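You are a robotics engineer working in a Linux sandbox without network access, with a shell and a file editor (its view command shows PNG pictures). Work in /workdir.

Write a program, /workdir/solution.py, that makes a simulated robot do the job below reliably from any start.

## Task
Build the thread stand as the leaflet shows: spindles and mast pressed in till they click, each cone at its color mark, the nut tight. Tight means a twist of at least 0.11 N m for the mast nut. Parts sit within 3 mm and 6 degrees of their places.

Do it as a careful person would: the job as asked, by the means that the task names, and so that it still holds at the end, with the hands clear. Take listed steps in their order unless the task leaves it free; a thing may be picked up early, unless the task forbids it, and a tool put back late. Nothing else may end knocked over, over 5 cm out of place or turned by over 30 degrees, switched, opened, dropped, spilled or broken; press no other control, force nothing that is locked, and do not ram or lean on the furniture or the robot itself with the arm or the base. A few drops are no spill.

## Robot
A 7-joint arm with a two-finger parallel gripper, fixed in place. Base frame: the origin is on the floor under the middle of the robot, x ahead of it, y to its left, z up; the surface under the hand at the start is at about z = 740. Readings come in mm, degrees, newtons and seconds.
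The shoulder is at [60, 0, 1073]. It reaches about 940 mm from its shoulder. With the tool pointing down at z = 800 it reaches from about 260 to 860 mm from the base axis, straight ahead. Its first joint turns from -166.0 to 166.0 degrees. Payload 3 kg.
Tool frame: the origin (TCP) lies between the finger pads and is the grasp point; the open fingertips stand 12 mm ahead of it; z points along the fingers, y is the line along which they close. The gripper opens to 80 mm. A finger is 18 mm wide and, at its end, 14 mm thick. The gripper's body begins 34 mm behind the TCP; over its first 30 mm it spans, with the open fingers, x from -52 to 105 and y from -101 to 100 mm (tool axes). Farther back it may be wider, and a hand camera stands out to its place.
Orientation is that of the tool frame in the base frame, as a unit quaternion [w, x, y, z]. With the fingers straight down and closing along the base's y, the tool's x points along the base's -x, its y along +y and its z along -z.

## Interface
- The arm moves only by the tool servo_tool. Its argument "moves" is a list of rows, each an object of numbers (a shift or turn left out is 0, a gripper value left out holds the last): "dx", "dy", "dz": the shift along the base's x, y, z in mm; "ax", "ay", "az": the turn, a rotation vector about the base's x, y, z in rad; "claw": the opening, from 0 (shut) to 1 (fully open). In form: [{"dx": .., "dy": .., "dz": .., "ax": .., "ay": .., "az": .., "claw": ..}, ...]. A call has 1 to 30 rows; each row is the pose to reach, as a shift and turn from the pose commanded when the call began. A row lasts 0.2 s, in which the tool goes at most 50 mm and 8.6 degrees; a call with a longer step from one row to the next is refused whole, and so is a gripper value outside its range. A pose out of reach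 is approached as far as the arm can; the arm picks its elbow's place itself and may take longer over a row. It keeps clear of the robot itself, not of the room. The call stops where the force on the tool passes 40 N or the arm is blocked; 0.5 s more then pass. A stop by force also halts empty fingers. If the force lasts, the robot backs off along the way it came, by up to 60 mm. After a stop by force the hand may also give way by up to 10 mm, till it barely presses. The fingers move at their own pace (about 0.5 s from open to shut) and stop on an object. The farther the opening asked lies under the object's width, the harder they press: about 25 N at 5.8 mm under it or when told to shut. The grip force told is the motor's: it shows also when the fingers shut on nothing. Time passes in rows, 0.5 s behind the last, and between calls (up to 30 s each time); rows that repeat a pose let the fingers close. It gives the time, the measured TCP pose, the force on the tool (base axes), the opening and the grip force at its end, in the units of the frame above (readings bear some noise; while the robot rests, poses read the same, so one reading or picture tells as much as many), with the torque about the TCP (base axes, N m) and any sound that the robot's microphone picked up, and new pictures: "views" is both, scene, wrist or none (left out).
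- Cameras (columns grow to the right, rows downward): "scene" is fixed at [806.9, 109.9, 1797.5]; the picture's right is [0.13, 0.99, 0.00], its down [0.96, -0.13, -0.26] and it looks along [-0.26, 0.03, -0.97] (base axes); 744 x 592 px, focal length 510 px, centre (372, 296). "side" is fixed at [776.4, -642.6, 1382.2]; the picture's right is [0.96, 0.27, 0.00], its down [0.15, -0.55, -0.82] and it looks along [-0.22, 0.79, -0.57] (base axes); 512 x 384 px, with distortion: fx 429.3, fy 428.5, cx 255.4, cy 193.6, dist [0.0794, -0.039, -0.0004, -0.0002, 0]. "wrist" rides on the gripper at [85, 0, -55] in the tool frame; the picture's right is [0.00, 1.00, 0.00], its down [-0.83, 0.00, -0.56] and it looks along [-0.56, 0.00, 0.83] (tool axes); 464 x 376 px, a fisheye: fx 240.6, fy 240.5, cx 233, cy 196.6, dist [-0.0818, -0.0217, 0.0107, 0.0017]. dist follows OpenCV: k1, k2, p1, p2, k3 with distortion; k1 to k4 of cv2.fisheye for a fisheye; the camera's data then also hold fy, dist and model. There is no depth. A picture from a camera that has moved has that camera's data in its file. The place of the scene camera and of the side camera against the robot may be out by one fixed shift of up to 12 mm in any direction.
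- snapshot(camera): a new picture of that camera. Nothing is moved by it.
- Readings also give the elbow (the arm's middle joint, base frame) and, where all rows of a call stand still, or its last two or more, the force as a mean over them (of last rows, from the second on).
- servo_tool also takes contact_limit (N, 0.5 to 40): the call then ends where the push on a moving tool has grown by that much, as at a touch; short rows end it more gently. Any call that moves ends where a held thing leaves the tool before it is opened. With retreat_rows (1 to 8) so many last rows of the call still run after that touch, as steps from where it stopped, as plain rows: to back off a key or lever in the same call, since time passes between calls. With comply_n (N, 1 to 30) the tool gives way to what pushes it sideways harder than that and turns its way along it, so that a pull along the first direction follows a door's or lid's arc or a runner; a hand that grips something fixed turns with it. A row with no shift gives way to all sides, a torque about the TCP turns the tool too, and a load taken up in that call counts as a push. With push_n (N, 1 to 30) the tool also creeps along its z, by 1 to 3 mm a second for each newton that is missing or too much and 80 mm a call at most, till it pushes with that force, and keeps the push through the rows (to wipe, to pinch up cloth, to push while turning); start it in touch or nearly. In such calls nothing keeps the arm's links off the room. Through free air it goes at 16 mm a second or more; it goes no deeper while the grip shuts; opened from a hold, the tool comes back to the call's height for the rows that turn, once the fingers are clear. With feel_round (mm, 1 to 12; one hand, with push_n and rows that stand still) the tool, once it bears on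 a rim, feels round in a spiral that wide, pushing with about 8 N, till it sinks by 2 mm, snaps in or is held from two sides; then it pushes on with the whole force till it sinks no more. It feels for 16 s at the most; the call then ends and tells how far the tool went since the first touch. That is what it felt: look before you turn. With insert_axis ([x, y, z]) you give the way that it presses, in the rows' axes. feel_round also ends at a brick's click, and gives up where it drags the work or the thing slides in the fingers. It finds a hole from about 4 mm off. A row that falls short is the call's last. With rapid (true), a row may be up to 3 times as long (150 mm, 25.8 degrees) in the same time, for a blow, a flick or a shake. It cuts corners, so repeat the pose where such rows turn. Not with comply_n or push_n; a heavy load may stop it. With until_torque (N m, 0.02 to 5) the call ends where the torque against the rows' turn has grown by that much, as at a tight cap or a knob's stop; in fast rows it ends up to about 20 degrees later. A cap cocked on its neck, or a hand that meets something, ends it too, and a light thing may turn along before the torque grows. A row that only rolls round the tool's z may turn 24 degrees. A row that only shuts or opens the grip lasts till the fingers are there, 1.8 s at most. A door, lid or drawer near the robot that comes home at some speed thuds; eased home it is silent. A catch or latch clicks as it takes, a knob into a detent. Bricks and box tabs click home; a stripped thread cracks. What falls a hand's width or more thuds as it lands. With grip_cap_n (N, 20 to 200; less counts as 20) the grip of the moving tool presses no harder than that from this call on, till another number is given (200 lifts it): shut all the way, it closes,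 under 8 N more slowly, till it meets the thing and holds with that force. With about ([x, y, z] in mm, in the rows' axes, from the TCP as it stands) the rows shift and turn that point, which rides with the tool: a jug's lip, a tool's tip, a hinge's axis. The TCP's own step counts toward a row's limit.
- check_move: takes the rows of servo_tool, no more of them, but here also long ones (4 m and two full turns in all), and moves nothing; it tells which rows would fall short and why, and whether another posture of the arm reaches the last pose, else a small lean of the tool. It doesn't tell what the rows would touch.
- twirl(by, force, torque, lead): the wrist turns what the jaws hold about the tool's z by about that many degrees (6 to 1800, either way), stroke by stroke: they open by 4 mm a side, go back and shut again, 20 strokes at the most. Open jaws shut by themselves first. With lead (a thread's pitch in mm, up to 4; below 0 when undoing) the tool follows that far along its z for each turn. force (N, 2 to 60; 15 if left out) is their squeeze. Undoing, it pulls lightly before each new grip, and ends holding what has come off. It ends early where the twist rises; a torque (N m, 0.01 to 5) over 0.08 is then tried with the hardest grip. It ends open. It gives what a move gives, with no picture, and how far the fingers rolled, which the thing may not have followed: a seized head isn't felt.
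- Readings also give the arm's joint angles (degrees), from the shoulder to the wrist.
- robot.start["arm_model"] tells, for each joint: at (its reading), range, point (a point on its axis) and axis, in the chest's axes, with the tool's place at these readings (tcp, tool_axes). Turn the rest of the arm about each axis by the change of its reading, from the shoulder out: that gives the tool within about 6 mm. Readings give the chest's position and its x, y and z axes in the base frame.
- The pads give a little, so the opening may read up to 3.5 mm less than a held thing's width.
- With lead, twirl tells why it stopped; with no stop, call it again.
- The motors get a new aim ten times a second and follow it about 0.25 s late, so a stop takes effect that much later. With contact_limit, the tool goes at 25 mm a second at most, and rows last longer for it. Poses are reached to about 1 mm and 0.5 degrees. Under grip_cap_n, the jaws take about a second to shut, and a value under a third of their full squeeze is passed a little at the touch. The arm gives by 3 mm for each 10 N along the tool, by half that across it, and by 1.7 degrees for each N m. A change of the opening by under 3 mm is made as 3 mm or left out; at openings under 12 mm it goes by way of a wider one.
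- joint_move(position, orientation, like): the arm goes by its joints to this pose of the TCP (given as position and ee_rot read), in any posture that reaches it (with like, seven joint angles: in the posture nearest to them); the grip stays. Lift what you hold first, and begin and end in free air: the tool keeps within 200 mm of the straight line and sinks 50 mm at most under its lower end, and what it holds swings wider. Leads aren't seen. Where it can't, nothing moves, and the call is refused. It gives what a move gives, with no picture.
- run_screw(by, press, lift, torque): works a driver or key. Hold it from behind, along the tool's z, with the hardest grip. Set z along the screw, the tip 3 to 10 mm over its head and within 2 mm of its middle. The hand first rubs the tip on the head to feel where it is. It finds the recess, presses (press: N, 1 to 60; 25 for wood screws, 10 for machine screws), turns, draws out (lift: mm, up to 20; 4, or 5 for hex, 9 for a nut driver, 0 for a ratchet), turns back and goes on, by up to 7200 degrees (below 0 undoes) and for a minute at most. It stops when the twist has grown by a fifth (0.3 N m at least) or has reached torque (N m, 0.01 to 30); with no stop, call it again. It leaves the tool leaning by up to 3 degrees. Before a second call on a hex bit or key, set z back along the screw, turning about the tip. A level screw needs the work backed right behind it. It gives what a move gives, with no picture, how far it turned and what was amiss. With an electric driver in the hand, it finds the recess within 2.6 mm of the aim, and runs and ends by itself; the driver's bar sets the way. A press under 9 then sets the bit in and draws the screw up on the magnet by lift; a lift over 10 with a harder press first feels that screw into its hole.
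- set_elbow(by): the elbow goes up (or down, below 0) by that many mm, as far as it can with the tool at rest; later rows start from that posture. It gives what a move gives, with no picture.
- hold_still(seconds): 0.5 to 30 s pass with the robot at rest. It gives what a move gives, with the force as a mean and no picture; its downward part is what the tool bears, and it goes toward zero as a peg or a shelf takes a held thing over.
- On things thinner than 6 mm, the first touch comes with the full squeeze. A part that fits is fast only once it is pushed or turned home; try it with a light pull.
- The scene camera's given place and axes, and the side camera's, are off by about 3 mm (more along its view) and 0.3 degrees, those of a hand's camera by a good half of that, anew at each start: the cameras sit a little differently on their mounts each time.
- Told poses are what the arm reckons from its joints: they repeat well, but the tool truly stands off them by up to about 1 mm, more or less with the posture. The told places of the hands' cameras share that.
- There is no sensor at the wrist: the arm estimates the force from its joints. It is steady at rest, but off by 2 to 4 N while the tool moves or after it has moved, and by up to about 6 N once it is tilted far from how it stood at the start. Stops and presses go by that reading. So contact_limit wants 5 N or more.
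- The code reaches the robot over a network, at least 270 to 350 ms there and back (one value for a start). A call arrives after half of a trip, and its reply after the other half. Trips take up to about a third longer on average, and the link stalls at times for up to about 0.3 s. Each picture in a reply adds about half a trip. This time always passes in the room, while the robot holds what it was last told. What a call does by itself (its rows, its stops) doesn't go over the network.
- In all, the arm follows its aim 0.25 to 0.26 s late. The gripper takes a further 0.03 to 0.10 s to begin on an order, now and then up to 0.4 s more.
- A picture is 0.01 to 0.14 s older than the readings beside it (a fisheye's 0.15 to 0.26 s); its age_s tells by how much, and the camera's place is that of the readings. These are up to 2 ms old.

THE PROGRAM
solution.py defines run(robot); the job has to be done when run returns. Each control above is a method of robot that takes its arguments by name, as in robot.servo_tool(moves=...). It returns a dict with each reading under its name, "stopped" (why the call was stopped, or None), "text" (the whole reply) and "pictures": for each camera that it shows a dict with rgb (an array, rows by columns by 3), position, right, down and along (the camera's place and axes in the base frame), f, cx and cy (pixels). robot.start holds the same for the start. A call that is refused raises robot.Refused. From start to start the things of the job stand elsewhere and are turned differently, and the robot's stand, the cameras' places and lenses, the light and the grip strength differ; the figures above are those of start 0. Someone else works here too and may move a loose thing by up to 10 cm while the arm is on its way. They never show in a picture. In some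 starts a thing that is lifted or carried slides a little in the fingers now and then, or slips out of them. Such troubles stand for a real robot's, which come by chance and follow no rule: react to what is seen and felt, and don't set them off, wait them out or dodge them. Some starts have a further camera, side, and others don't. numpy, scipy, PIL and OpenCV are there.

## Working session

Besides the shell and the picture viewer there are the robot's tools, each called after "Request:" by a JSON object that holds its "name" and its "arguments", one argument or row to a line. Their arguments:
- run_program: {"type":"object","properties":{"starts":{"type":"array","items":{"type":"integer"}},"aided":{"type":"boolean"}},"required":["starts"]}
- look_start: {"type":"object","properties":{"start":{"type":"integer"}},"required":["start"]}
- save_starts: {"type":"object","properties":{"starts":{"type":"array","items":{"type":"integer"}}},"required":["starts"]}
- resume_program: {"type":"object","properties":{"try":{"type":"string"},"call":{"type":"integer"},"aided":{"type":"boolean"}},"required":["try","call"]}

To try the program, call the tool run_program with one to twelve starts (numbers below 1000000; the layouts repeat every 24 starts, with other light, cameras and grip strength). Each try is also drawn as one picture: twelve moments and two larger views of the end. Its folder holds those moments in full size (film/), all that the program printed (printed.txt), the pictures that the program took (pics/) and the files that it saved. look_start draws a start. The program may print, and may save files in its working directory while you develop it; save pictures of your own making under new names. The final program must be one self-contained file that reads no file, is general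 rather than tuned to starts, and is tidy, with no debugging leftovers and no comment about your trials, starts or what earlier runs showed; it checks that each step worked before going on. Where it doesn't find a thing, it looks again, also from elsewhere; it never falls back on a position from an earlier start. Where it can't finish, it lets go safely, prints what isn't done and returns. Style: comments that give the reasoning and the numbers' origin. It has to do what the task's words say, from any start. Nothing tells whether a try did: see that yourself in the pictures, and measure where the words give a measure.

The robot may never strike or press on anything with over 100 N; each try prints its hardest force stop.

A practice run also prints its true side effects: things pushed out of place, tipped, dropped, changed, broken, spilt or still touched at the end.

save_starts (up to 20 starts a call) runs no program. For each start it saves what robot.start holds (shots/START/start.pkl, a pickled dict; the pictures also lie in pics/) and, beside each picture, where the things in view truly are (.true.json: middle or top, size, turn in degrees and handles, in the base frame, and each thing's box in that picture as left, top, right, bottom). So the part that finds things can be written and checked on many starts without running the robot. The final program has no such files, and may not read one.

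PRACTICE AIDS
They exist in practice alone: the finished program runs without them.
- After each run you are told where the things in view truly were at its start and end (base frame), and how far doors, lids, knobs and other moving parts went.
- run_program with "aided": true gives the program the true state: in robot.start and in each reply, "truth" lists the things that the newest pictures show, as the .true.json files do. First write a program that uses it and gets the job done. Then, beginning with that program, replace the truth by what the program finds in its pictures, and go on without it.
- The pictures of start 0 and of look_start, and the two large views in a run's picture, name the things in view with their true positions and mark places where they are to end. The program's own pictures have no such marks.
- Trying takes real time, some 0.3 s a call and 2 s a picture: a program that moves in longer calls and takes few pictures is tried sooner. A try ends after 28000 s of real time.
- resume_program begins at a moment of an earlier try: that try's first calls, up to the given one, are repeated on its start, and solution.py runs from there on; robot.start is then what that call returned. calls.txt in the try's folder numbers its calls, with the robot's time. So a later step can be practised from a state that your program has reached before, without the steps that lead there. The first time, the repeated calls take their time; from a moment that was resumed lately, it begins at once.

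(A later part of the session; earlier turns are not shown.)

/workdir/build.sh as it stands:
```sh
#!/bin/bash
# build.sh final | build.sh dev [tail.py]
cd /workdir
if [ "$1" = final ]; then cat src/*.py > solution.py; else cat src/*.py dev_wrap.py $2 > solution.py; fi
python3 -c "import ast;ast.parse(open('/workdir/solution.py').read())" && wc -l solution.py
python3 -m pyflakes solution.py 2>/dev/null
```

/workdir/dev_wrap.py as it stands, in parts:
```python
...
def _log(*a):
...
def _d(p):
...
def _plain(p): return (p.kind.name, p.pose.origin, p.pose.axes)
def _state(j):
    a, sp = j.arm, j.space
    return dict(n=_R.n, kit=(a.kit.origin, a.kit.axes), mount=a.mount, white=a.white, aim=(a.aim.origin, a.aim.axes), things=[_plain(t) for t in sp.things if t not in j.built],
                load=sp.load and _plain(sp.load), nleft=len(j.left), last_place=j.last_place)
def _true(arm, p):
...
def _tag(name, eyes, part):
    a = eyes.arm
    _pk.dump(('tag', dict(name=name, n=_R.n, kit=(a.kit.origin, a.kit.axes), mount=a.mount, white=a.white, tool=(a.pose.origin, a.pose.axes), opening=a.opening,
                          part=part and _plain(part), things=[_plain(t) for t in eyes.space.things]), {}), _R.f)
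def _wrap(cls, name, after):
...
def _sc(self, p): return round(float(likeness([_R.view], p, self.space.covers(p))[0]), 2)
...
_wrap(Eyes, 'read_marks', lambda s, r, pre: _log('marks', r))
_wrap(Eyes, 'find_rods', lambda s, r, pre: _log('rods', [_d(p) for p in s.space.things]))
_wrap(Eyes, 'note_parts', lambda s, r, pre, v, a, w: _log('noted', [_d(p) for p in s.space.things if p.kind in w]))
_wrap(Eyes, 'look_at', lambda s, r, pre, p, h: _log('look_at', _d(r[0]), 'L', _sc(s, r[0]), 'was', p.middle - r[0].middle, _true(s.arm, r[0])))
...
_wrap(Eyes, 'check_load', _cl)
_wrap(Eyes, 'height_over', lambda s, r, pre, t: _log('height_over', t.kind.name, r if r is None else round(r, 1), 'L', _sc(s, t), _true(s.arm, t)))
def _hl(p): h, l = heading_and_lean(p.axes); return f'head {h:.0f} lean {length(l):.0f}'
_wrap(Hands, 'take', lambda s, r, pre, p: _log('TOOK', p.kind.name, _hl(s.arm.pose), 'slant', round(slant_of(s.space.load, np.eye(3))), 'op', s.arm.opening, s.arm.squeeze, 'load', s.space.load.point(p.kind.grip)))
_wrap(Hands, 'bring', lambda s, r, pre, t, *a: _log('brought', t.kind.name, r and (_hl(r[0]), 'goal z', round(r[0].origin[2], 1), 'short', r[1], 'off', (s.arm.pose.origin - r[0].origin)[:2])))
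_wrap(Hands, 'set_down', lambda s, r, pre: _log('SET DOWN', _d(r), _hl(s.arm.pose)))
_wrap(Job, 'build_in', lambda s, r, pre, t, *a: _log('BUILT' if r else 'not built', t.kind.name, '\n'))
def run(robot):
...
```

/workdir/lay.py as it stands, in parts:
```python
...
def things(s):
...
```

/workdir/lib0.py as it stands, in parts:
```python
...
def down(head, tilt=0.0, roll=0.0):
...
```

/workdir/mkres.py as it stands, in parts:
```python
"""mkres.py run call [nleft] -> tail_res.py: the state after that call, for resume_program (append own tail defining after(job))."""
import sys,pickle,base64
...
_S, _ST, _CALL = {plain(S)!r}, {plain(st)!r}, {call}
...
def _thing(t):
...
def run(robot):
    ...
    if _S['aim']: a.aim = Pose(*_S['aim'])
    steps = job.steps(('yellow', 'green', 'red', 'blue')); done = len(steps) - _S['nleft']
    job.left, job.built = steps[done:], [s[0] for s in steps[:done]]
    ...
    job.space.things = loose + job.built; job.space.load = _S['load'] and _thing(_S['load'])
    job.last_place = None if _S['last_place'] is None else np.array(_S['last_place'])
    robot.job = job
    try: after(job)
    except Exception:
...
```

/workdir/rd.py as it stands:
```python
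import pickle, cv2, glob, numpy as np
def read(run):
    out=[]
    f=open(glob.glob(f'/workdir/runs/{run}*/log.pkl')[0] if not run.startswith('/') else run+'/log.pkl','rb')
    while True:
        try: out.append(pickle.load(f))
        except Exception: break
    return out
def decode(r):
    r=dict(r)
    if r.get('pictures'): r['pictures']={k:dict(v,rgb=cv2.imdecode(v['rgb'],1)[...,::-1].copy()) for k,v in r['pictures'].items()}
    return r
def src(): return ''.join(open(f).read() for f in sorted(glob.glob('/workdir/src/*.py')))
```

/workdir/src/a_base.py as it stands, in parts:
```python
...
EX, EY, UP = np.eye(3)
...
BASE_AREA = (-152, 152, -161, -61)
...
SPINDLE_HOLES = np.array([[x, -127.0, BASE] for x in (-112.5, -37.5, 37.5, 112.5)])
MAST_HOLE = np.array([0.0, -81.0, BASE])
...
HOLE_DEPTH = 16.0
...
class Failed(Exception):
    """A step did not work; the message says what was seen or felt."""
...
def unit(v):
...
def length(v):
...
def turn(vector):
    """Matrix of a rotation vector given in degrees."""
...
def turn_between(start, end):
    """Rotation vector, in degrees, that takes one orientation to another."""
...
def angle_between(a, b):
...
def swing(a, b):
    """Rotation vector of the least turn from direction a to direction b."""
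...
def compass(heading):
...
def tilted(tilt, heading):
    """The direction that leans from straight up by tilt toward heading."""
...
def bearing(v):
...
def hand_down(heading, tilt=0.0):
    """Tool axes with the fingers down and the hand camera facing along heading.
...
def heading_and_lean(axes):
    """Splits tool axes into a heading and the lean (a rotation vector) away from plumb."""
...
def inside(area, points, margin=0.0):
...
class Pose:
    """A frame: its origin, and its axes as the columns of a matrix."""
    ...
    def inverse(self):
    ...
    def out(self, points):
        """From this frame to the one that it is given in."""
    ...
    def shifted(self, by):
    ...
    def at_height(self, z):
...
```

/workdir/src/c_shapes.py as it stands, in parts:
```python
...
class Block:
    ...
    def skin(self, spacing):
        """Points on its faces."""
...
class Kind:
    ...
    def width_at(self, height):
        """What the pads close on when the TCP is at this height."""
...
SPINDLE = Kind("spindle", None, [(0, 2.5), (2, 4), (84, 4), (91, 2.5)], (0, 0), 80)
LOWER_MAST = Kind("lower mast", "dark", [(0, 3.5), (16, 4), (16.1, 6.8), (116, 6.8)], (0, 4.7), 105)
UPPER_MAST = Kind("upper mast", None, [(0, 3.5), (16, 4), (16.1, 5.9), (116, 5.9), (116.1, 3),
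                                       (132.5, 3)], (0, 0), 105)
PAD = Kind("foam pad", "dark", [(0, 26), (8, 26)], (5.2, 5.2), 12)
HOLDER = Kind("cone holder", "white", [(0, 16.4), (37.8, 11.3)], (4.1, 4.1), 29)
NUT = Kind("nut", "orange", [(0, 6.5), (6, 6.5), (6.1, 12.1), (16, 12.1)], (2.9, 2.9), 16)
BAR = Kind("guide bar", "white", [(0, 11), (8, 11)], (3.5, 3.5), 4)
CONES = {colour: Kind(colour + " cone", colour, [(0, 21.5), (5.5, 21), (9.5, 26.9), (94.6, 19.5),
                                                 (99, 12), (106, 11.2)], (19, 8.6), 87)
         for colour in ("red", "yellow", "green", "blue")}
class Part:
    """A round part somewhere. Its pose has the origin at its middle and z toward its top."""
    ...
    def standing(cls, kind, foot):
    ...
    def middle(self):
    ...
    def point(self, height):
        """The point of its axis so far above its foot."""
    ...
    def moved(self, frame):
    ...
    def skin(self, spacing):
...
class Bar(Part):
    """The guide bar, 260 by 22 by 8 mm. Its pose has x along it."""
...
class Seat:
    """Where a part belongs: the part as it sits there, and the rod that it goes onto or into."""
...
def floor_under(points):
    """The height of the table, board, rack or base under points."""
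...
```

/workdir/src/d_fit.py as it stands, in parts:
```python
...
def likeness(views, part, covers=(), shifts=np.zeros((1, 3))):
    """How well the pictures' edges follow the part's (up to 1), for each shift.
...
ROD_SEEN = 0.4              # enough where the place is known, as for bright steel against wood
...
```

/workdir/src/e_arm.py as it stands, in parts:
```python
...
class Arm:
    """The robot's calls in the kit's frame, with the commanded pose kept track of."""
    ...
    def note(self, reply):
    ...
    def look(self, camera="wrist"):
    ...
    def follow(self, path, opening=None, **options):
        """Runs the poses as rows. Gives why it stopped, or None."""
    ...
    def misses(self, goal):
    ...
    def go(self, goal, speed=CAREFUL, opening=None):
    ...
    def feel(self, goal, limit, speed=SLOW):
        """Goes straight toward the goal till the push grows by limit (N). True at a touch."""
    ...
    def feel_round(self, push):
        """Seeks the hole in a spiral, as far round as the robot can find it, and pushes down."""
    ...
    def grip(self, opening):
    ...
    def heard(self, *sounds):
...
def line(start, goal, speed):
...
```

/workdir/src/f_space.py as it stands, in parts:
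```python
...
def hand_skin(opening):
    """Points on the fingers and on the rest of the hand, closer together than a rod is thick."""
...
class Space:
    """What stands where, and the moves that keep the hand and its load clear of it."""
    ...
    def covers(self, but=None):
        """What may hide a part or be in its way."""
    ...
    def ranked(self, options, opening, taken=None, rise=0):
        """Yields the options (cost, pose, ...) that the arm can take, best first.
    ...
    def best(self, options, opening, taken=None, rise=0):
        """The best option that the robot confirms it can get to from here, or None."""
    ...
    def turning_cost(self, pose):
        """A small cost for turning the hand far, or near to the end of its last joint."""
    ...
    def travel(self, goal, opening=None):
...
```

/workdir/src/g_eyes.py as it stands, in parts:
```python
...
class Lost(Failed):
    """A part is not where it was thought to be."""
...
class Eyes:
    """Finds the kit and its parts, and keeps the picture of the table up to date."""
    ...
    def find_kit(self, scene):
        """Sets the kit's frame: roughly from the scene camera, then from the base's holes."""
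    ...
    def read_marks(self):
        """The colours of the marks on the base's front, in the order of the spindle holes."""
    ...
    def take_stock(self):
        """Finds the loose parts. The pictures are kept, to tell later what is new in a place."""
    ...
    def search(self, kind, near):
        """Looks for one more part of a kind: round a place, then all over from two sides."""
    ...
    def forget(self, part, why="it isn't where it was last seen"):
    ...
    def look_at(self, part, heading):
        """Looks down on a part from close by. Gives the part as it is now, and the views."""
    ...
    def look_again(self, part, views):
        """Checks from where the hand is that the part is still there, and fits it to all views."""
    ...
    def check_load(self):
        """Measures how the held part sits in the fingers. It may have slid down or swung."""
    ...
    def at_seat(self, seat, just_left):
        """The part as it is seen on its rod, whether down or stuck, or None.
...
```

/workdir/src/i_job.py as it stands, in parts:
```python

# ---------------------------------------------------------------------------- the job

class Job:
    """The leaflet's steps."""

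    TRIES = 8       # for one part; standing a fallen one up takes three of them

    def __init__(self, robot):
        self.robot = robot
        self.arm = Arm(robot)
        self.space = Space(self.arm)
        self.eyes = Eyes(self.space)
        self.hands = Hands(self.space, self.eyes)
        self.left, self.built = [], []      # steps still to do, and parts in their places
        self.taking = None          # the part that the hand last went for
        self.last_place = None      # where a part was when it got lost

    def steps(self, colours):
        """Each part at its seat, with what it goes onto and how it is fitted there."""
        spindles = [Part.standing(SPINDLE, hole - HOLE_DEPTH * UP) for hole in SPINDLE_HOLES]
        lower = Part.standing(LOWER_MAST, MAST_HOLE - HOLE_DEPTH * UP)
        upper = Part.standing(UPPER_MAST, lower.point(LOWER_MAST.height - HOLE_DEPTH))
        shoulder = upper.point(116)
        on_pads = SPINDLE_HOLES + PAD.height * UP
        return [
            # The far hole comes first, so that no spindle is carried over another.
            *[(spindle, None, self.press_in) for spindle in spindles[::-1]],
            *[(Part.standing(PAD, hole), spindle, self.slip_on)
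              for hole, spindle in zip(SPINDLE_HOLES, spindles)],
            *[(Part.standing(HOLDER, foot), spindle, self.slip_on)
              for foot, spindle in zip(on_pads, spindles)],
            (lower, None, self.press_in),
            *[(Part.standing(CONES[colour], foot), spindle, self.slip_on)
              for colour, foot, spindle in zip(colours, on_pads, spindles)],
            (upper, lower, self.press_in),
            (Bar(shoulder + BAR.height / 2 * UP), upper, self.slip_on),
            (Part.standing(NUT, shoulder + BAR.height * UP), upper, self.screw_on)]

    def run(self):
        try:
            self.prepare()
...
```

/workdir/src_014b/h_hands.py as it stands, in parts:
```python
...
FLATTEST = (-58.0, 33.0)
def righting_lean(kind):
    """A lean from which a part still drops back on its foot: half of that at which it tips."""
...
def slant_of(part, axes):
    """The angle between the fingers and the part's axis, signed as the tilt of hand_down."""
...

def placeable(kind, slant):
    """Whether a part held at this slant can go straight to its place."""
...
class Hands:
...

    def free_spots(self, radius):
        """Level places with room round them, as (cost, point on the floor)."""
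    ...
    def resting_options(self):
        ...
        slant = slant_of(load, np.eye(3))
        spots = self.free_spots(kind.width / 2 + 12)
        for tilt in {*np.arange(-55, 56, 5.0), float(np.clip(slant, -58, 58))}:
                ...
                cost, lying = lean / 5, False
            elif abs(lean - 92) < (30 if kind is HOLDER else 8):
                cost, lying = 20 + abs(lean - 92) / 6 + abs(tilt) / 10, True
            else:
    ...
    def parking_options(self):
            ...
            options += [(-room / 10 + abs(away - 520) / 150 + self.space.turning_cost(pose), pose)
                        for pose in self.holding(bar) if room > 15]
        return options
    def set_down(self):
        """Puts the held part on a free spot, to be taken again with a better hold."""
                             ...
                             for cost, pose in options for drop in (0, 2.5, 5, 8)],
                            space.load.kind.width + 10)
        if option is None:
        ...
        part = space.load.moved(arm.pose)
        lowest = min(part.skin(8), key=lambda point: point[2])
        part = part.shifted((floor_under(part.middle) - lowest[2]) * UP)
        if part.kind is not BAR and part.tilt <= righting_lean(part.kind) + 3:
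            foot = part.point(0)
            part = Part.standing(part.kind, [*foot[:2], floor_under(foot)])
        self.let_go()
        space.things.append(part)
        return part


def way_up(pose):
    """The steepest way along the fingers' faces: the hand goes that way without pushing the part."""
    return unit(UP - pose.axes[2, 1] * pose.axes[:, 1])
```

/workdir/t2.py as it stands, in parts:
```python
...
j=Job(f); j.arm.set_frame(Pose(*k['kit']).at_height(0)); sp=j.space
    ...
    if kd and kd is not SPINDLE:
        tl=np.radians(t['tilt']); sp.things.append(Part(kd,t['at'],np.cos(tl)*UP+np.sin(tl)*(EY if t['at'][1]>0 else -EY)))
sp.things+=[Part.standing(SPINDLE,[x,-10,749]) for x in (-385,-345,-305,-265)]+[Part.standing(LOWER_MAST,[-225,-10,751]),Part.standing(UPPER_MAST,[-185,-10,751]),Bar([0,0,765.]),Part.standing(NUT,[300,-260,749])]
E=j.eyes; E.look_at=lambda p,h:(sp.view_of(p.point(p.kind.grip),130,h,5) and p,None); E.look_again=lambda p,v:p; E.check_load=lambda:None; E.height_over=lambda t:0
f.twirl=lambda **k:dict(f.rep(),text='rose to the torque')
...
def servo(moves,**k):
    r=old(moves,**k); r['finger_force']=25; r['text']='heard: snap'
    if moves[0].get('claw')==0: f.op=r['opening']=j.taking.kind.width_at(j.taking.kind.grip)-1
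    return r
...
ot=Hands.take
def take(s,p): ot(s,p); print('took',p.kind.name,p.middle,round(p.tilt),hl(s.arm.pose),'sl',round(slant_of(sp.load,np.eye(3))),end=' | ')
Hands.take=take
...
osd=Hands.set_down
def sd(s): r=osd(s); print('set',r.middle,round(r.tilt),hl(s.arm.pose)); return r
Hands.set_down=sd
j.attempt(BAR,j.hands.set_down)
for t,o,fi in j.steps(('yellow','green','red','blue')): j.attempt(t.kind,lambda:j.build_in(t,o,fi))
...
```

```bash
cd /workdir && python3 - <<'EOF'
f='src/h_hands.py'
s=open(f).read()
i=s.index('def placeable('); j=s.index('    def free_spots(')
s=s[:i]+'''def way_up(pose):
    """The steepest way along the fingers' faces, in which they leave a part without a push."""
    return unit(UP - pose.axes[2, 1] * pose.axes[:, 1])


# Slants at which a part may go to its seat. The nut has to turn about the fingers' axis, and
# the hold on a pad or holder is too short to aim it from the side.
SLANTS = {NUT: (-8, 8), PAD: (-25, 25), HOLDER: (-25, 25)}
ANY_SLANT = (-100, 55)


class Hands:
    """Picks parts up, carries them and lets them go."""

    def __init__(self, space, eyes):
        self.space, self.eyes, self.arm = space, eyes, space.arm
        self.width = 0.0        # of the held part, where it is gripped

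    def placings(self, seat, load):
        """The hand's poses that bring a load to its seat, as (cost, pose, how far short of it).

        The hand's body meets the spindle's top before a pad or holder is down, so those
        slide the rest of the way.
        """
        low, high = SLANTS.get(seat.kind, ANY_SLANT)
        if not low < slant_of(load, np.eye(3)) < high:
            return []
        return [(short / 6 + self.space.turning_cost(pose), pose.shifted(short * UP), short)
                for pose in holding(load, seat.part)
                for short in (range(0, 46, 3) if seat.kind in (PAD, HOLDER) else (0,))]

    @lru_cache(maxsize=None)
    def placeable(self, seat, slant):
        """Whether a part that is held at this slant can go straight to the seat."""
        part = seat.part
        load = part.moved(Pose(part.point(part.kind.grip), hand_down(0, slant)).inverse())
        return any(self.space.ranked(self.placings(seat, load), part.kind.width + 10, seat.onto,
                                     seat.entry + 20))

    def hand_axes(self, part, seat, makeshift):
        """Yields ways to turn the hand with the fingers closing across a part, as (cost, axes)."""
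        if part.kind is BAR:    # rolled by about 16 degrees, the hand fits behind the bare base
            for roll, side, heading in product((0, 16, 17.5, 19), (1, -1), (0, 180)):
                yield roll ** 2 / 25, part.pose.axes @ turn(side * roll * EX) @ hand_down(heading)
            return
        frame = turn(swing(UP, part.axis)) if part.tilt > 3 else np.eye(3)
        if part.tilt > 170:
            frame = turn(180 * EX)
        first = bearing(part.axis) if 8 < part.tilt < 170 else 0
        if 35 < part.tilt < 145:    # the fingers come down on both sides, or rolled off a wall
            spins = [s + roll for s in (0, 180) for roll in (0, 8, -8, 20, -20, 35, -35)]
        else:
            spins = range(0, 360, 15)
        slants = range(-50, 51, 10) if part.tilt < 8 else range(-175, 181, 5)
        for slant, spin in product(slants, spins):
            axes = frame @ hand_down(first + spin, slant)
            tilt, roll = angle_between(axes[:, 2], -UP), abs(90 - angle_between(axes[:, 1], UP))
            if tilt > 60 or (part.tilt < 35 and abs(slant) > 60):
                continue
            left = abs(slant - np.clip(slant, *FLATTEST))       # its lean if it is stood down
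            if not makeshift and self.placeable(seat, slant):
                cost = abs(slant) / 5 + tilt / 30
            elif left <= righting_lean(part.kind):
                cost = 22 + left / 4 + tilt / 15
            elif part.tilt > 145:       # it has to be laid on its side first
                cost = 40 + left / 4
            else:
                cost = 40 + tilt / 10
            if part.kind.rod and part.tilt > 35:    # a tilted finger has only its corner down
                cost += (tilt / 12) ** 2
            yield cost + roll / 4 * (part.tilt > 35), axes

    def grasps(self, part, seat, height=None):
        """Ways to take a part at a height, by default the right one, as (cost, pose)."""
        kind, options, makeshift = part.kind, [], height is not None
        height = height if makeshift else grip_height(part)
        fingers = hand_skin(round(kind.width_at(height) + 8))[0]
        fingers = fingers[fingers[:, 2] > 0]
        for cost, axes in self.hand_axes(part, seat, makeshift):
            pose = Pose(part.point(height), axes)
            # The fingertips stay 2 mm over what the part rests on.
            points = pose.out(fingers)
            sunk = max(0.0, (floor_under(points) - points[:, 2]).max() + 2.0)
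            if sunk < 13.5:     # else the pads would not get down to its axis
                pose = pose.shifted(sunk * way_up(pose))
                options.append((cost + sunk / 4 * (kind is PAD) + self.space.turning_cost(pose), pose))
        return options

    def choose_grasp(self, part, seat):
        """The best grasp and the part's width there, with the opening for it.

        That is 18 mm more than the part, less where it's tight. A long part whose top is out
        of reach is gripped anywhere, to be moved to a better place.
        """
        kind = part.kind
        elsewhere = sorted(np.arange(10, kind.height - 9, 12), key=lambda h: abs(h - kind.height / 2))
        for height in [None, *elsewhere]:
            options = self.grasps(part, seat, height)
            width = kind.width_at(grip_height(part) if height is None else height)
            choices = [(option[0] - spare / 5, option[1], width, width + spare) for spare in (18, 9)
                       for option in [self.space.best(options, width + spare, part)] if option]
            if choices:
                return min(choices, key=lambda choice: choice[0])[1:]
        raise Failed("the hand can't get at it")

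    def take(self, part, seat):
        """Looks at a part twice, goes down to it by touch, grips it and lifts it."""
        arm, space, eyes = self.arm, self.space, self.eyes
        grasp = self.choose_grasp(part, seat)[0]
        part, views = eyes.look_at(part, heading_and_lean(grasp.axes)[0])
        for tries_left in (2, 1, 0):
            grasp, self.width, opening = self.choose_grasp(part, seat)
            hover = hover_for(grasp, part, opening)
            if arm.misses(hover) < 8:
                break
            space.travel(hover, opening)
            if tries_left:      # it may have been moved meanwhile
                part = eyes.look_again(part, views)
        arm.go(hover, opening=opening)
        if arm.feel(grasp, 7, 6) and length(arm.pose.origin - grasp.origin) > 3:
            arm.go(hover)
            eyes.forget(part, "the hand met something on its way down")
        if part.kind.rod and grasp.origin[2] - floor_under(grasp.origin) < 19:
            # A lying rod is so thin that the fingertips have to be all but on the floor.
            arm.feel(grasp.shifted(-5 * UP), 5, 1)
            arm.follow([arm.aim.shifted(0.8 * UP)] * 2)
        if not self.clamp(part.kind):
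            closed_at = arm.opening
            arm.grip(opening)
            arm.go(hover)
            if likeness([arm.look()], part, space.covers(part))[0] > ROD_SEEN and closed_at < 3:
                eyes.mirages.append(part)
            eyes.forget(part, f"the fingers closed to {closed_at:.0f} mm")
        space.loose.remove(part)
        space.load = squared(part.moved(arm.pose.inverse()))
        # What was lying may swing down between the pads, so it is lifted by its length.
        lying = part.tilt > 35 and part.kind.height > 60
        arm.go(arm.aim.shifted(way_up(grasp) * (part.kind.height if lying else 25)), 10)
        if lying:
            eyes.check_load()

    def clamp(self, kind):
        """Closes the fingers. True if they stop on something of the part's width."""
        arm = self.arm
        # Foam is pinched by 14 mm, which holds it with about 8 N. It may spring off the pads
        # at the first touch, which ends the call early.
        closed, gives = (PAD.width - 14, 17) if kind is PAD else (0, 9)
        for _ in range(3):
            if not arm.grip(closed):
                break
        return arm.squeeze > 2.5 and max(self.width - gives, 3) < arm.opening < self.width + 5

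    def bring(self, seat):
        """Carries the held part to hang over its seat.

        Gives the hand's pose at the seat, and how far short of that it has to let go; None
        if the part can't be put there with this hold.
        """
        arm, space = self.arm, self.space
        for _ in range(3):
            option = space.best(self.placings(seat, space.load), self.width + 10, seat.onto,
                                seat.entry + 20)
            if option is None:
                return None
            goal, before = option[1].shifted(-option[2] * UP), space.load
            space.travel(goal.shifted((seat.entry + 20) * UP))
            self.eyes.check_load()
            better = goal @ before.pose @ space.load.pose.inverse()
            if (length(better.origin - goal.origin) < 4
                    and length(turn_between(goal.axes, better.axes)) < 4):
                break
        arm.go(better.shifted((seat.entry + 5) * UP), 10)
        return better, option[2]

    def let_go(self):
        """Takes any push off, opens by 6 mm a side and rises clear of the part."""
        arm = self.arm
        if arm.misses(arm.aim) > 1:
            arm.follow([arm.pose] * 2)
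        self.space.load = None
        arm.follow([arm.aim] * 3, self.width + 11)
        arm.go(arm.aim.shifted(45 * way_up(arm.aim)))

'''+s[j:]
s=s[:s.index('\n\ndef way_up(pose):\n    """The steepest way along the fingers\' faces: the')]
s=s.replace('''# Slants at which''','''def grip_height(part):
    """Where a part is gripped; a fallen one far enough from its top for the whole pad."""
    return part.kind.grip if part.tilt < 35 else min(part.kind.grip, part.kind.height - 6)


def hover_for(grasp, part, opening):
    """The pose on the way to the grasp with the fingertips 15 mm short of the part."""
    up = way_up(grasp)
    near = part.skin(8)
    near = near[np.linalg.norm(np.cross(near - grasp.origin, up), axis=1) < 45]
    fingers = grasp.out(hand_skin(round(opening))[0])
    return grasp.shifted(up * ((near @ up).max() - (fingers @ up).min() + 15))


def squared(load):
    """A part in the tool's frame once the pads have centred it and squared it to their faces."""
    if load.kind is BAR:
        across = load.pose.axes[:, 1]
        axes, pinch = turn(swing(across, EY * np.sign(across[1]))), load.middle
    else:
        axes = turn(swing(load.axis, load.axis * [1, 0, 1]))
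        height = np.clip((4 * UP - load.point(0)) @ load.axis, 0, load.kind.height)
        pinch = load.point(height)
    return load.moved(Pose(pinch * [1, 0, 1] - axes @ pinch, axes))


def holding(load, target):
    """The hand's poses that put the held part at the target, turned every way round."""
    spins = (0, 180) if load.kind is BAR else range(0, 360, 15)
    return [target.pose @ Pose(np.zeros(3), turn(UP * spin)) @ load.pose.inverse()
            for spin in spins]


# Slants at which''')
s=s.replace('for pose in self.holding(bar) if room > 15]','for pose in holding(self.space.load, bar) if room > 15]')
s=s.replace('''elif abs(lean - 92) < (30 if kind is HOLDER else 8):
                cost, lying = 20 + abs(lean - 92) / 6 + abs(tilt) / 10, True''','''elif abs(lean - 92) < 38:
                cost, lying = 20 + abs(lean - 92) / 3 + abs(tilt) / 10, True''')
s=s.replace("spots = self.free_spots(kind.width / 2 + 12)","spots = self.free_spots(max(kind.width, kind.height * (abs(slant) > 60)) / 2 + 12)")
s=s.replace('''                            space.load.kind.width + 10)''','''                            self.width + 10)''')
s=s.replace('''        lowest = min(part.skin(8), key=lambda point: point[2])
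        part = part.shifted((floor_under(part.middle) - lowest[2]) * UP)
        if part.kind is not BAR and part.tilt <= righting_lean(part.kind) + 3:
            foot = part.point(0)
            part = Part.standing(part.kind, [*foot[:2], floor_under(foot)])
        self.let_go()
        space.things.append(part)
        return part
''','''        self.let_go()
        space.loose.append(at_rest(part))
''')
s=s.replace('''def holding(load''','''def at_rest(part):
    """How a part comes to rest that is let go just over the floor."""
    floor = floor_under(part.middle)
    if part.kind is BAR:
        return Bar([*part.middle[:2], floor + BAR.height / 2], bearing(part.pose.axes[:, 0]))
    if not part.kind.rod and part.tilt <= righting_lean(part.kind) + 3:
        return Part.standing(part.kind, [*part.point(0)[:2], floor])
    tilt, height = min(part.kind.rests, key=lambda rest: abs(rest[0] - 90))
    return Part(part.kind, [*part.middle[:2], floor + height], tilted(tilt, bearing(part.axis)))


def holding(load''')
open(f,'w').write(s)

open('src/i_job.py','w').write('''

# ---------------------------------------------------------------------------- the job

def seats_for(colours):
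    """The parts' seats in the leaflet's order."""
    spindles = [Part.standing(SPINDLE, hole - HOLE_DEPTH * UP) for hole in SPINDLE_HOLES]
    lower = Part.standing(LOWER_MAST, MAST_HOLE - HOLE_DEPTH * UP)
    upper = Part.standing(UPPER_MAST, lower.point(LOWER_MAST.height - HOLE_DEPTH))
    shoulder = upper.point(116)

    def on_spindles(kinds, height):
        return [Seat(Part.standing(kind, hole + height * UP), spindle)
                for kind, hole, spindle in zip(kinds, SPINDLE_HOLES, spindles)]

    return [*map(Seat, spindles[::-1]),     # the far hole first: none is carried over another
            *on_spindles([PAD] * 4, 0),
            *on_spindles([HOLDER] * 4, PAD.height + 1),
            Seat(lower),
            *on_spindles([CONES[colour] for colour in colours], PAD.height + 1),
            Seat(upper, lower),
            Seat(Bar(shoulder + BAR.height / 2 * UP), upper),
            Seat(Part.standing(NUT, shoulder + BAR.height * UP), upper)]


class Job:
    """The leaflet's steps."""

    TRIES = 10      # for one part; standing a fallen one up takes three or four of them

    def __init__(self, robot):
        self.robot = robot
        self.arm = Arm(robot)
        self.space = Space(self.arm)
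        self.eyes = Eyes(self.space)
        self.hands = Hands(self.space, self.eyes)
        self.left = None            # the seats that are still empty
        self.last_place = None      # where a part was when it got lost

    def run(self):
        try:
            self.prepare()
            self.build()
            print("The thread stand is built.")
        except (Failed, self.robot.Refused) as trouble:
            names = ", ".join(seat.kind.name for seat in self.left) if self.left else "all parts"
            print(f"Stopped: {trouble}. Not fitted: {names}.")
        self.withdraw()

    def prepare(self):
        self.eyes.find_kit(self.robot.start["pictures"]["scene"])
        self.left = seats_for(self.eyes.read_marks())
        self.eyes.take_stock()
        # The hand fits between the leaflet and the base only while the base is bare, so the
        # bar is picked up early and waits on the table.
        self.attempt(next(seat for seat in self.left if seat.kind is BAR), self.park)

    def build(self):
        while self.left:
            seat = self.left[0]
            self.attempt(seat, self.fit)
            self.space.built.append(seat.part)
            self.left.pop(0)

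    def attempt(self, seat, action):
        """Takes a part for the seat and runs the action with it, till that succeeds."""
        for _ in range(self.TRIES):
            try:
                if self.space.load is None:
                    if self.fell_into_place(seat):
                        return
                    self.hands.take(self.loose_part(seat), seat)
                if action(seat):
                    return
            except Missing:
                raise
            except Failed as trouble:
                print(f"{seat.kind.name}: {trouble}")
                self.recover(seat, trouble)
        raise Failed(f"the {seat.kind.name} could not be fitted")

    def fell_into_place(self, seat):
        """A part that got lost over its rod may have slid down it, or be stuck on it."""
        if (self.last_place is None or seat.kind.rod or seat.onto not in self.space.built
                or length((self.last_place - seat.part.middle)[:2]) > 60):
            return False
        seen = self.eyes.at_seat(seat, just_left=False)
        if seen is not None:
            self.last_place = None
            if seat.kind is not NUT and is_down(seen, seat):
                return True
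            self.space.loose.append(seen)
        return False

    def loose_part(self, seat):
        """The loose part for the seat that is easiest to take; it is searched for if need be."""
        def loose():
            return [part for part in self.space.loose if part.kind is seat.kind]

        def effort(part):
            options = self.space.ranked(self.hands.grasps(part, seat), part.kind.width + 12, part)
            # One that is stuck on its rod, or stands loosely in its hole, comes first.
            return next(options, [99])[0] - 100 * (length((part.middle - seat.part.middle)[:2]) < 9)

        if self.last_place is not None or not loose():
            near, self.last_place = self.last_place, None
            try:
                self.eyes.search(seat.kind, near)
            except Missing:
                if not loose():
                    raise
        return min(loose(), key=effort)

    def recover(self, seat, trouble):
        """Gets the hand clear after a step that failed."""
        arm, space = self.arm, self.space
        if isinstance(trouble, Lost):
            self.last_place = trouble.place
        if isinstance(trouble, Slipped) and not self.hands.clamp(seat.kind):
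            self.last_place, space.load = space.load.moved(arm.pose).middle, None
            arm.grip(self.hands.width + 20)
        arm.follow(line(arm.aim, arm.pose.shifted(40 * UP), 10))

    def park(self, _):
        self.hands.set_down()
        return True

    def fit(self, seat):
        """Puts the held part in its seat. False if it had to be set down for a better hold."""
        brought = self.hands.bring(seat)
        if brought is None:
            self.hands.set_down()
            return False
        way = self.press_in if seat.kind.rod else self.screw_on if seat.kind is NUT else self.slip_on
        way(seat, *brought)
        return True

    def above(self, goal):
        return self.arm.pose.origin[2] - goal.origin[2]

    def press_in(self, seat, goal, _):
        """Presses a spindle or mast into its hole till it clicks."""
        arm = self.arm
        arm.feel(goal.shifted(-2 * UP), 7)
        clicked = arm.heard("snap", "click")
        if not clicked and self.above(goal) > HOLE_DEPTH - 5:       # on the rim
            arm.feel_round(12)
            clicked = arm.heard("snap", "click")
            if not clicked and self.above(goal) > HOLE_DEPTH - 3:
                raise Failed("it did not find its hole")
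        # The catch takes up to 25 N, for which the arm gives by 8 mm.
        for limit in (28, 34):
            if not clicked:
                arm.feel(arm.aim.shifted(-(max(self.above(goal), 0) + 11) * UP), limit, 3)
                clicked = arm.heard("snap", "click")
        self.hands.let_go()
        if not clicked:     # a new hold, straight from above, presses better
            raise Lost("it did not click", seat.part.middle)

    def slip_on(self, seat, goal, short):
        """Threads a pad, holder, cone or the bar on its rod and sees that it is down."""
        arm = self.arm
        on_rim = max(seat.entry - 8, short + 4)
        # The rod has to widen the hole of a pinched pad.
        limit = 9 if seat.kind is PAD else 6
        if arm.feel(goal.shifted(short * UP), limit, 5) and self.above(goal) > on_rim:
            arm.feel_round(8)
            if self.above(goal) > on_rim:
                raise Failed("it did not go on")
            if self.above(goal) > short + 2:
                arm.feel(arm.aim.at_height(goal.origin[2] + short), 9)
        self.hands.let_go()
        self.confirm(seat)

    def confirm(self, seat):
        seen = self.eyes.at_seat(seat, just_left=True)
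        if seen is None:
            raise Lost("it is not on its rod", seat.part.middle)
        if not is_down(seen, seat):
            self.space.loose.append(seen)
            raise Failed("it is stuck on its rod")

    def screw_on(self, seat, goal, _):
        """Sets the nut on the stud and turns it till it is tight."""
        arm = self.arm
        arm.feel(goal, 6, 3)
        if self.above(goal) > seat.entry - 1.5:
            arm.feel_round(6)
        tight = self.tighten()
        self.hands.let_go()
        if not tight:
            raise Lost("it did not get tight", seat.part.middle)
        self.confirm(seat)

    def tighten(self):
        """Turns the nut, which takes six turns of 1 mm pitch. True once it holds the torque."""
        arm = self.arm
        for _ in range(6):
            # 0.15 N m leaves a margin over the 0.11 asked for.
            reply = arm.note(self.robot.twirl(by=720, force=15, torque=0.15, lead=1.0))
            arm.aim = arm.pose
            if "rose to the torque" in reply["text"]:
                return True
        return False

    def withdraw(self):
        """Sets down what is still held and takes the hand up and away from the stand."""
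        arm, space = self.arm, self.space
        try:
            if space.load is not None:
                self.hands.set_down()
            side = bearing(arm.aim.origin - arm.shoulder)
            space.travel(Pose(arm.shoulder + 400 * compass(side), hand_down(side)).at_height(1120))
        except (Failed, self.robot.Refused) as trouble:
            print(f"The hand could not withdraw: {trouble}.")


def is_down(seen, seat):
    """Within the 3 mm that the task allows, and the 1 mm that a picture may be out."""
    return seen.middle[2] - seat.part.middle[2] < 3.6
''')

# ---- dev tools
f='dev_wrap.py'; s=open(f).read()
s=s.replace("things=[_plain(t) for t in sp.things if t not in j.built],","things=[_plain(t) for t in sp.loose], width=j.hands.width,").replace("nleft=len(j.left)","nleft=len(j.left or ())")
s=s.replace("eyes.space.things]","eyes.space.loose + eyes.space.built]").replace("for p in s.space.things]))\n_wrap(Eyes, 'note","for p in s.space.loose]))\n_wrap(Eyes, 'note")
s=s.replace("lambda s, r, pre, v, a, w: _log('noted', [_d(p) for p in s.space.things if p.kind in w]))","lambda s, r, pre, v, a, k, c=1: _log('noted', k.name, [_d(p).replace(k.name, '') + ' ' + _true(s.arm, p) * (c == 1) for p in r]))")
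i=s.index("_wrap(Eyes, 'height_over'"); j=s.index("def _hl")
s=s[:i]+"_wrap(Eyes, 'at_seat', lambda s, r, pre, t: _log('at_seat', t.kind.name, r and round((r.middle - t.part.middle)[2], 1), 'L', _sc(s, t.part), _true(s.arm, t.part)))\n"+s[j:]
s=s.replace("_wrap(Hands, 'take', lambda s, r, pre, p:","_wrap(Hands, 'take', lambda s, r, pre, p, seat:")
s=s.replace("_log('SET DOWN', _d(r),","_log('SET DOWN', _d(s.space.loose[-1]),")
s=s.replace("_wrap(Job, 'build_in'","_wrap(Eyes, 'search', lambda *a: None)\n_wrap(Job, 'fit'")
open(f,'w').write(s)
f='mkres.py'; s=open(f).read()
i=s.index("    steps = job.steps"); j=s.index("    job.last_place")
s=s[:i]+'''    steps = seats_for(('yellow', 'green', 'red', 'blue')); done = len(steps) - _S['nleft']
    job.left, job.space.built = steps[done:], [s.part for s in steps[:done]]
    job.space.loose = [_thing(t) for t in _S['things']]; job.space.load = _S['load'] and _thing(_S['load']); job.hands.width = _S.get('width', 0)
'''+s[j:]
open(f,'w').write(s)
f='t2.py'; s=open(f).read()
s=s.replace('sp.things','sp.loose').replace("and p,None)","and p,[])").replace("E.height_over=lambda t:0","E.at_seat=lambda t,just_left:t.part").replace("j.taking.kind.width_at(j.taking.kind.grip)-1","j.hands.width-1")
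s=s.replace("def take(s,p): ot(s,p);","def take(s,p,seat): ot(s,p,seat);").replace("r=osd(s); print","osd(s); r=sp.loose[-1]; print")
s=s[:s.index("j.attempt(BAR,")]+'''j.left=seats_for(('yellow','green','red','blue'))
#GO
j.attempt(j.left[-2],j.park); j.build(); j.withdraw()
'''
open(f,'w').write(s)
EOF
export OMP_NUM_THREADS=1; ./build.sh dev; time python3 - 48 < t2.py 2>&1 | cut -c1-150
```

```text
2269 solution.py
took guide bar [  0.   0. 765.] 0 h180 l16 sl 0 | set [-500. -190.  744.] 0 h-90 l0
took spindle [-305.   -10.   794.5] 0 h-150 l0 sl 0 | ('h165 l0', 0) t55 cpu6
took spindle [-345.   -10.   794.5] 0 h-150 l0 sl 0 | ('h165 l0', 0) t84 cpu9
took spindle [-385.   -10.   794.5] 0 h-165 l0 sl 0 | ('h165 l0', 0) t114 cpu12
took spindle [-265.   -10.   794.5] 0 h150 l10 sl -10 | ('h135 l10', 0) t142 cpu16
took foam pad [-402.5 -164.4  753. ] 0 h165 l0 sl 0 | ('h135 l0', 30) t170 cpu22
took foam pad [-307.7 -164.4  753. ] 0 h150 l0 sl 0 | ('h135 l0', 30) t198 cpu28
took foam pad [-198.1  -93.   753. ] 0 h135 l0 sl 0 | ('h135 l0', 30) t228 cpu35
took foam pad [-360.   -68.2  753. ] 0 h105 l0 sl 0 | ('h45 l0', 30) t260 cpu40
took cone holder [ -63.1 -267.7  768. ] 0 h60 l0 sl 0 | ('h45 l0', 6) t287 cpu43
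took cone holder [-164.2 -251.4  768. ] 0 h60 l0 sl 0 | ('h45 l0', 6) t314 cpu46
took cone holder [ 144.8 -229.6  768. ] 0 h60 l0 sl 0 | ('h45 l0', 6) t343 cpu49
took cone holder [-218.  -333.4  754. ] 97 h90 l8 sl -105 | None t366 cpu51
set [-350.  -180.   762.7] 98 h15 l10
took cone holder [-350.  -180.   762.7] 98 h-165 l58 sl 40 | None t396 cpu53
set [-350.  -180.   767.9] 0 h-45 l40
took cone holder [-350.  -180.   767.9] 0 h-150 l0 sl 0 | ('h135 l0', 6) t433 cpu57
took lower mast [-225.  -10.  809.] 0 h-180 l0 sl 0 | ('h150 l0', 0) t465 cpu59
took yellow cone [ 386.6 -198.6  802. ] 0 h120 l0 sl 0 | ('h165 l0', 0) t495 cpu62
took green cone [234.7 -55.  802. ] 0 h135 l0 sl 0 | ('h-180 l0', 0) t526 cpu64
took red cone [ 234.6 -159.6  802. ] 0 h135 l0 sl 0 | ('h150 l0', 0) t555 cpu66
took blue cone [336.5  17.1 802. ] 0 h60 l20 sl 20 | ('h135 l20', 0) t586 cpu69
took upper mast [-185.   -10.   817.2] 0 h165 l0 sl 0 | ('h150 l0', 0) t616 cpu71
took guide bar [-500. -190.  744.] 0 h90 l0 sl 0 | ('h0 l0', 0) t647 cpu73
took nut [ 300. -260.  757.] 0 h15 l0 sl 0 | ('h-180 l0', 0) t680 cpu75
real	1m15.466s
user	1m14.595s
sys	0m0.294s
```

```bash
cd /workdir && cat > /tmp/p.py <<'EOF'
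import sys
sys.argv=['x','53']
exec(open('t2.py').read().split("#GO")[0])
seats=list(j.left); sp.loose=[p for p in sp.loose if p.kind is not BAR]; first=list(sp.loose)
def case(i,pos,tilt,head):
    seat=seats[i]; k=seat.kind
    sp.built=[s.part for s in seats[:i]]; sp.load=None
    sp.loose=[p for p in first if p.kind is not k and p.kind in [s.kind for s in seats[i:]]]
    t,h=min(k.rests,key=lambda r:abs(r[0]-tilt)); pos=np.array([*pos,0.])
    sp.loose.append(Part(k,pos+UP*(floor_under(pos)+h),tilted(t,head)))
    print('---',k.name,pos[:2],tilt,head); j.TRIES=5
    try: j.attempt(seat,j.fit)
    except Failed as e: print('FAIL',e)
    j.arm.go(j.arm.aim.at_height(1100),40)
case(0,(-230,-90),90,30); case(3,(0,-100),90,10); case(2,(-60,-175),90,3); case(12,(-200,-200),90,100); case(17,(-220,-150),90,200)
case(14,(200,-220),90,0); case(16,(100,-230),90,270); case(9,(-100,-230),180,0); case(19,(100,-230),180,0); case(19,(100,-230),90,40); case(5,(-200,-200),90,40); case(3,(-25,-41),90,172)
EOF
export OMP_NUM_THREADS=1; time python3 - < /tmp/p.py 2>&1 | cut -c1-150
```

```text
--- spindle [-230.  -90.] 90 30
took spindle [-230.  -90.  753.] 90 h-150 l35 sl -125 | None t25 cpu5
set [-490. -180.  744.] 90 h30 l30
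took spindle [-490. -180.  744.] 90 h30 l0 sl -90 | ('h150 l90', 0) t70 cpu8
--- spindle [   0. -100.] 90 10
spindle: the hand can't get at it
spindle: the hand can't get at it
spindle: the hand can't get at it
spindle: the hand can't get at it
spindle: the hand can't get at it
FAIL the spindle could not be fitted
--- spindle [ -60. -175.] 90 3
spindle: the hand can't get at it
spindle: the hand can't get at it
spindle: the hand can't get at it
spindle: the hand can't get at it
spindle: the hand can't get at it
FAIL the spindle could not be fitted
--- lower mast [-200. -200.] 90 100
took lower mast [-200.  -200.   755.8] 90 h100 l5 sl 95 | None t123 cpu45
set [-315.  -180.   755.8] 90 h-0 l0
took lower mast [-315.  -180.   755.8] 90 h180 l15 sl -75 | ('h15 l75', 0) t167 cpu47
--- upper mast [-220. -150.] 90 200
took upper mast [-220.  -150.   754.9] 90 h20 l5 sl -85 | ('h20 l85', 0) t205 cpu50
--- green cone [ 200. -220.] 90 0
took green cone [ 200. -220.  772.] 95 h-4 l25 sl 110 | None t232 cpu65
set [-315. -180.  772.] 95 h180 l15
took green cone [-315. -180.  772.] 95 h180 l55 sl 40 | ('h105 l40', 0) t272 cpu69
--- blue cone [ 100. -230.] 90 270
took blue cone [ 100. -230.  772.] 95 h-90 l60 sl 35 | ('h135 l35', 0) t317 cpu72
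--- cone holder [-100. -230.] 180 0
took cone holder [-100.  -230.   767.9] 180 h135 l30 sl -150 | None t344 cpu76
set [-315.  -180.   762.7] 98 h-0 l50
took cone holder [-315.  -180.   762.7] 98 h-180 l48 sl 50 | None t376 cpu80
set [-352.3 -177.7  767.9] 0 h-45 l40
took cone holder [-352.3 -177.7  767.9] 0 h-165 l0 sl 0 | ('h150 l0', 6) t413 cpu89
--- nut [ 100. -230.] 180 0
took nut [ 100. -230.  757.] 180 h120 l30 sl -150 | None t439 cpu93
set [ 280.  -240.   761.1] 90 h-60 l55
took nut [ 280.  -240.   761.1] 90 h120 l50 sl 40 | None t473 cpu96
set [ 278.6 -240.   757. ] 0 h-0 l30
took nut [ 278.6 -240.   757. ] 0 h15 l0 sl 0 | ('h-0 l0', 0) t510 cpu113
--- nut [ 100. -230.] 90 40
took nut [ 100.  -230.   761.1] 90 h38 l31 sl 120 | None t534 cpu118
set [ 280.  -240.   761.1] 90 h120 l25
took nut [ 280.  -240.   761.1] 90 h120 l50 sl 40 | None t561 cpu121
set [ 278.6 -240.   757. ] 0 h0 l30
took nut [ 278.6 -240.   757. ] 0 h15 l0 sl 0 | ('h0 l0', 0) t597 cpu137
--- foam pad [-200. -200.] 90 40
took foam pad [-200. -200.  775.] 90 h40 l25 sl 65 | None t621 cpu140
set [-488.7 -152.2  744. ] 0 h120 l25
took foam pad [-488.7 -152.2  744. ] 0 h120 l0 sl 0 | ('h45 l0', 30) t654 cpu165
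--- spindle [-25. -41.] 90 172
spindle: the hand can't get at it
spindle: the hand can't get at it
spindle: the hand can't get at it
spindle: the hand can't get at it
spindle: the hand can't get at it
FAIL the spindle could not be fitted
real	2m57.060s
user	2m54.449s
sys	0m0.397s
```

```bash
cd /workdir && python3 - <<'EOF'
def sub(f, a, b, n=1):
    s=open(f).read(); assert s.count(a)>=1, (f,a); open(f,'w').write(s.replace(a,b) if n==0 else s.replace(a,b,n))
sub('mkres.py',"    job.space.loose = [_thing(t) for t in _S['things']];","    if _S.get('old'): _S['things'] = [t for t in _S['things'] if not inside(BASE_AREA, np.array(t[1]))]\n    job.space.loose = [_thing(t) for t in _S['things']];")
EOF
python3 mkres.py 014_start103 153 17 && cat > tail_x.py <<'EOF'
def after(job):
    sp, a = job.space, job.arm
    sp.built = [Part.standing(SPINDLE, h - HOLE_DEPTH * UP) for h in SPINDLE_HOLES[:3]]
    print([(p.kind.name, p.middle) for p in sp.loose if abs(p.middle[0] + 150) < 120 and p.middle[1] < -100])
    for heading, cases in ((0, ((62, 801), (62, 791), (62, 781), (62, 767), (90, 781), (90, 767))), (180, ((62, 791), (62, 781), (62, 767)))):
        for i, (dy, z) in enumerate(cases):
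            p = Pose([-112.5 - 42, -127 - dy, z], hand_down(heading))
            if i == 0: sp.travel(p.at_height(830), 20)
            a.go(p, 8)
            t = a.feel(p.shifted(25 * EX), 4.5, 1.0)
            print(heading, 'y', dy, 'top at', round(z - 846), 'half', round(-116.5 - a.pose.origin[0], 1), t, a.reply['force'])
            a.go(p, 8)
        a.go(p.at_height(900))
EOF
./build.sh dev "tail_res.py tail_x.py"
```

```text
2304 solution.py
```

Request:
{"name": "resume_program", "arguments": {
  "try": "runs/014_start103",
  "call": 153,
  "aided": true
}}

```text
start 103: the program ran to its end; ended at 351 s after 31 calls; force stops 0; side effects: none; picture: runs/017_start103/film.png
truly, at the start (base frame, mm): foam pad middle [34.0, 670.0, 750.0], turned 70.0 degrees; cone holder middle [106.0, 354.0, 768.0], turned -40.0 degrees; yellow thread cone middle [715.0, 462.0, 802.0], turned 0.0 degrees; foam pad middle [136.0, 540.0, 753.0], turned -33.0 degrees; cone holder middle [538.0, 343.0, 768.0], turned 83.0 degrees; green thread cone middle [615.0, 567.0, 802.0], turned 0.0 degrees; foam pad middle [29.0, 416.0, 753.0], turned 142.0 degrees; cone holder middle [291.0, 318.0, 763.0], turned 26.0 degrees; red thread cone middle [615.0, 462.0, 802.0], turned 0.0 degrees; foam pad middle [316.0, 397.0, 753.0], turned 77.0 degrees; cone holder middle [706.0, 379.0, 768.0], turned 60.0 degrees; blue thread cone middle [744.0, 578.0, 802.0], turned -121.0 degrees; thread guide bar middle [380.0, 622.0, 765.0], turned 0.0 degrees; spindle middle [-5.0, 612.0, 794.0], turned 0.0 degrees; spindle middle [35.0, 612.0, 794.0], turned 0.0 degrees; spindle middle [75.0, 612.0, 794.0], turned 0.0 degrees
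truly, at the end (base frame, mm): foam pad middle [34.0, 670.0, 750.0], turned 71.0 degrees; cone holder middle [106.0, 354.0, 768.0], turned -40.0 degrees; yellow thread cone middle [715.0, 462.0, 802.0], turned 0.0 degrees; foam pad middle [136.0, 540.0, 753.0], turned -33.0 degrees; cone holder middle [538.0, 343.0, 768.0], turned 83.0 degrees; green thread cone middle [615.0, 567.0, 802.0], turned 0.0 degrees; foam pad middle [29.0, 416.0, 753.0], turned 142.0 degrees; cone holder middle [291.0, 318.0, 763.0], turned 26.0 degrees; red thread cone middle [615.0, 462.0, 802.0], turned 0.0 degrees; foam pad middle [316.0, 397.0, 753.0], turned 77.0 degrees; cone holder middle [706.0, 379.0, 768.0], turned 60.0 degrees; blue thread cone middle [744.0, 578.0, 802.0], turned -121.0 degrees; thread guide bar middle [-121.0, 474.0, 744.0], turned -90.0 degrees; spindle middle [268.0, 495.0, 800.0], turned -31.0 degrees; spindle middle [343.0, 495.0, 800.0], turned -32.0 degrees; spindle middle [418.0, 495.0, 800.0], turned -31.0 degrees
[('foam pad', array([ -63.4, -225.2,  753. ])), ('cone holder', array([ -89.1, -304.2,  763.1]))]
0 y 62 top at -45 half 17.1 True [-5.1, -0.4, 1.2]
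0 y 62 top at -55 half 17.1 True [-3.1, -1.4, 0.5]
0 y 62 top at -65 half 17.3 True [-3.2, -1.7, 2.4]
0 y 62 top at -79 half 16.8 True [-1.5, -0.2, 2.2]
0 y 90 top at -65 half 33.2 True [-3.6, -0.9, 2.5]
0 y 90 top at -79 half 17.0 True [-4.1, -0.2, 1.8]
180 y 62 top at -55 half 24.9 True [-1.1, -1.7, 0.9]
180 y 62 top at -65 half 18.6 True [-1.6, -1.9, 3.0]
180 y 62 top at -79 half 18.5 True [-6.0, -2.5, 2.6]
calls 184 time 351 real 147
```

```bash
cd /workdir && cat > tail_x.py <<'EOF'
def after(job):
    sp, a = job.space, job.arm
    sp.built = [Part.standing(SPINDLE, h - HOLE_DEPTH * UP) for h in SPINDLE_HOLES[:3]]
    for heading, cases in ((0, ((90, 781), (45, 786), (28, 786), (28, 797), (-28, 786))), (180, ((62, 791), (45, 786), (28, 786), (28, 797)))):
        for i, (dy, z) in enumerate(cases):
            p = Pose([-112.5 - 42, -127 - dy, z], hand_down(heading))
            if i == 0: sp.travel(p.at_height(880), 8)
            if dy < 0: a.go(a.aim.at_height(900)); a.go(p.at_height(900))
            a.go(p, 8)
            t = a.feel(p.shifted(25 * EX), 6, 1.0)
            print(heading, 'y', dy, 'top at', round(z - 846), 'half', round(-116.5 - a.pose.origin[0], 1), t, a.reply['force'])
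            a.go(p, 8)
        a.go(p.at_height(900))
EOF
./build.sh dev "tail_res.py tail_x.py"
```

```text
2304 solution.py
```

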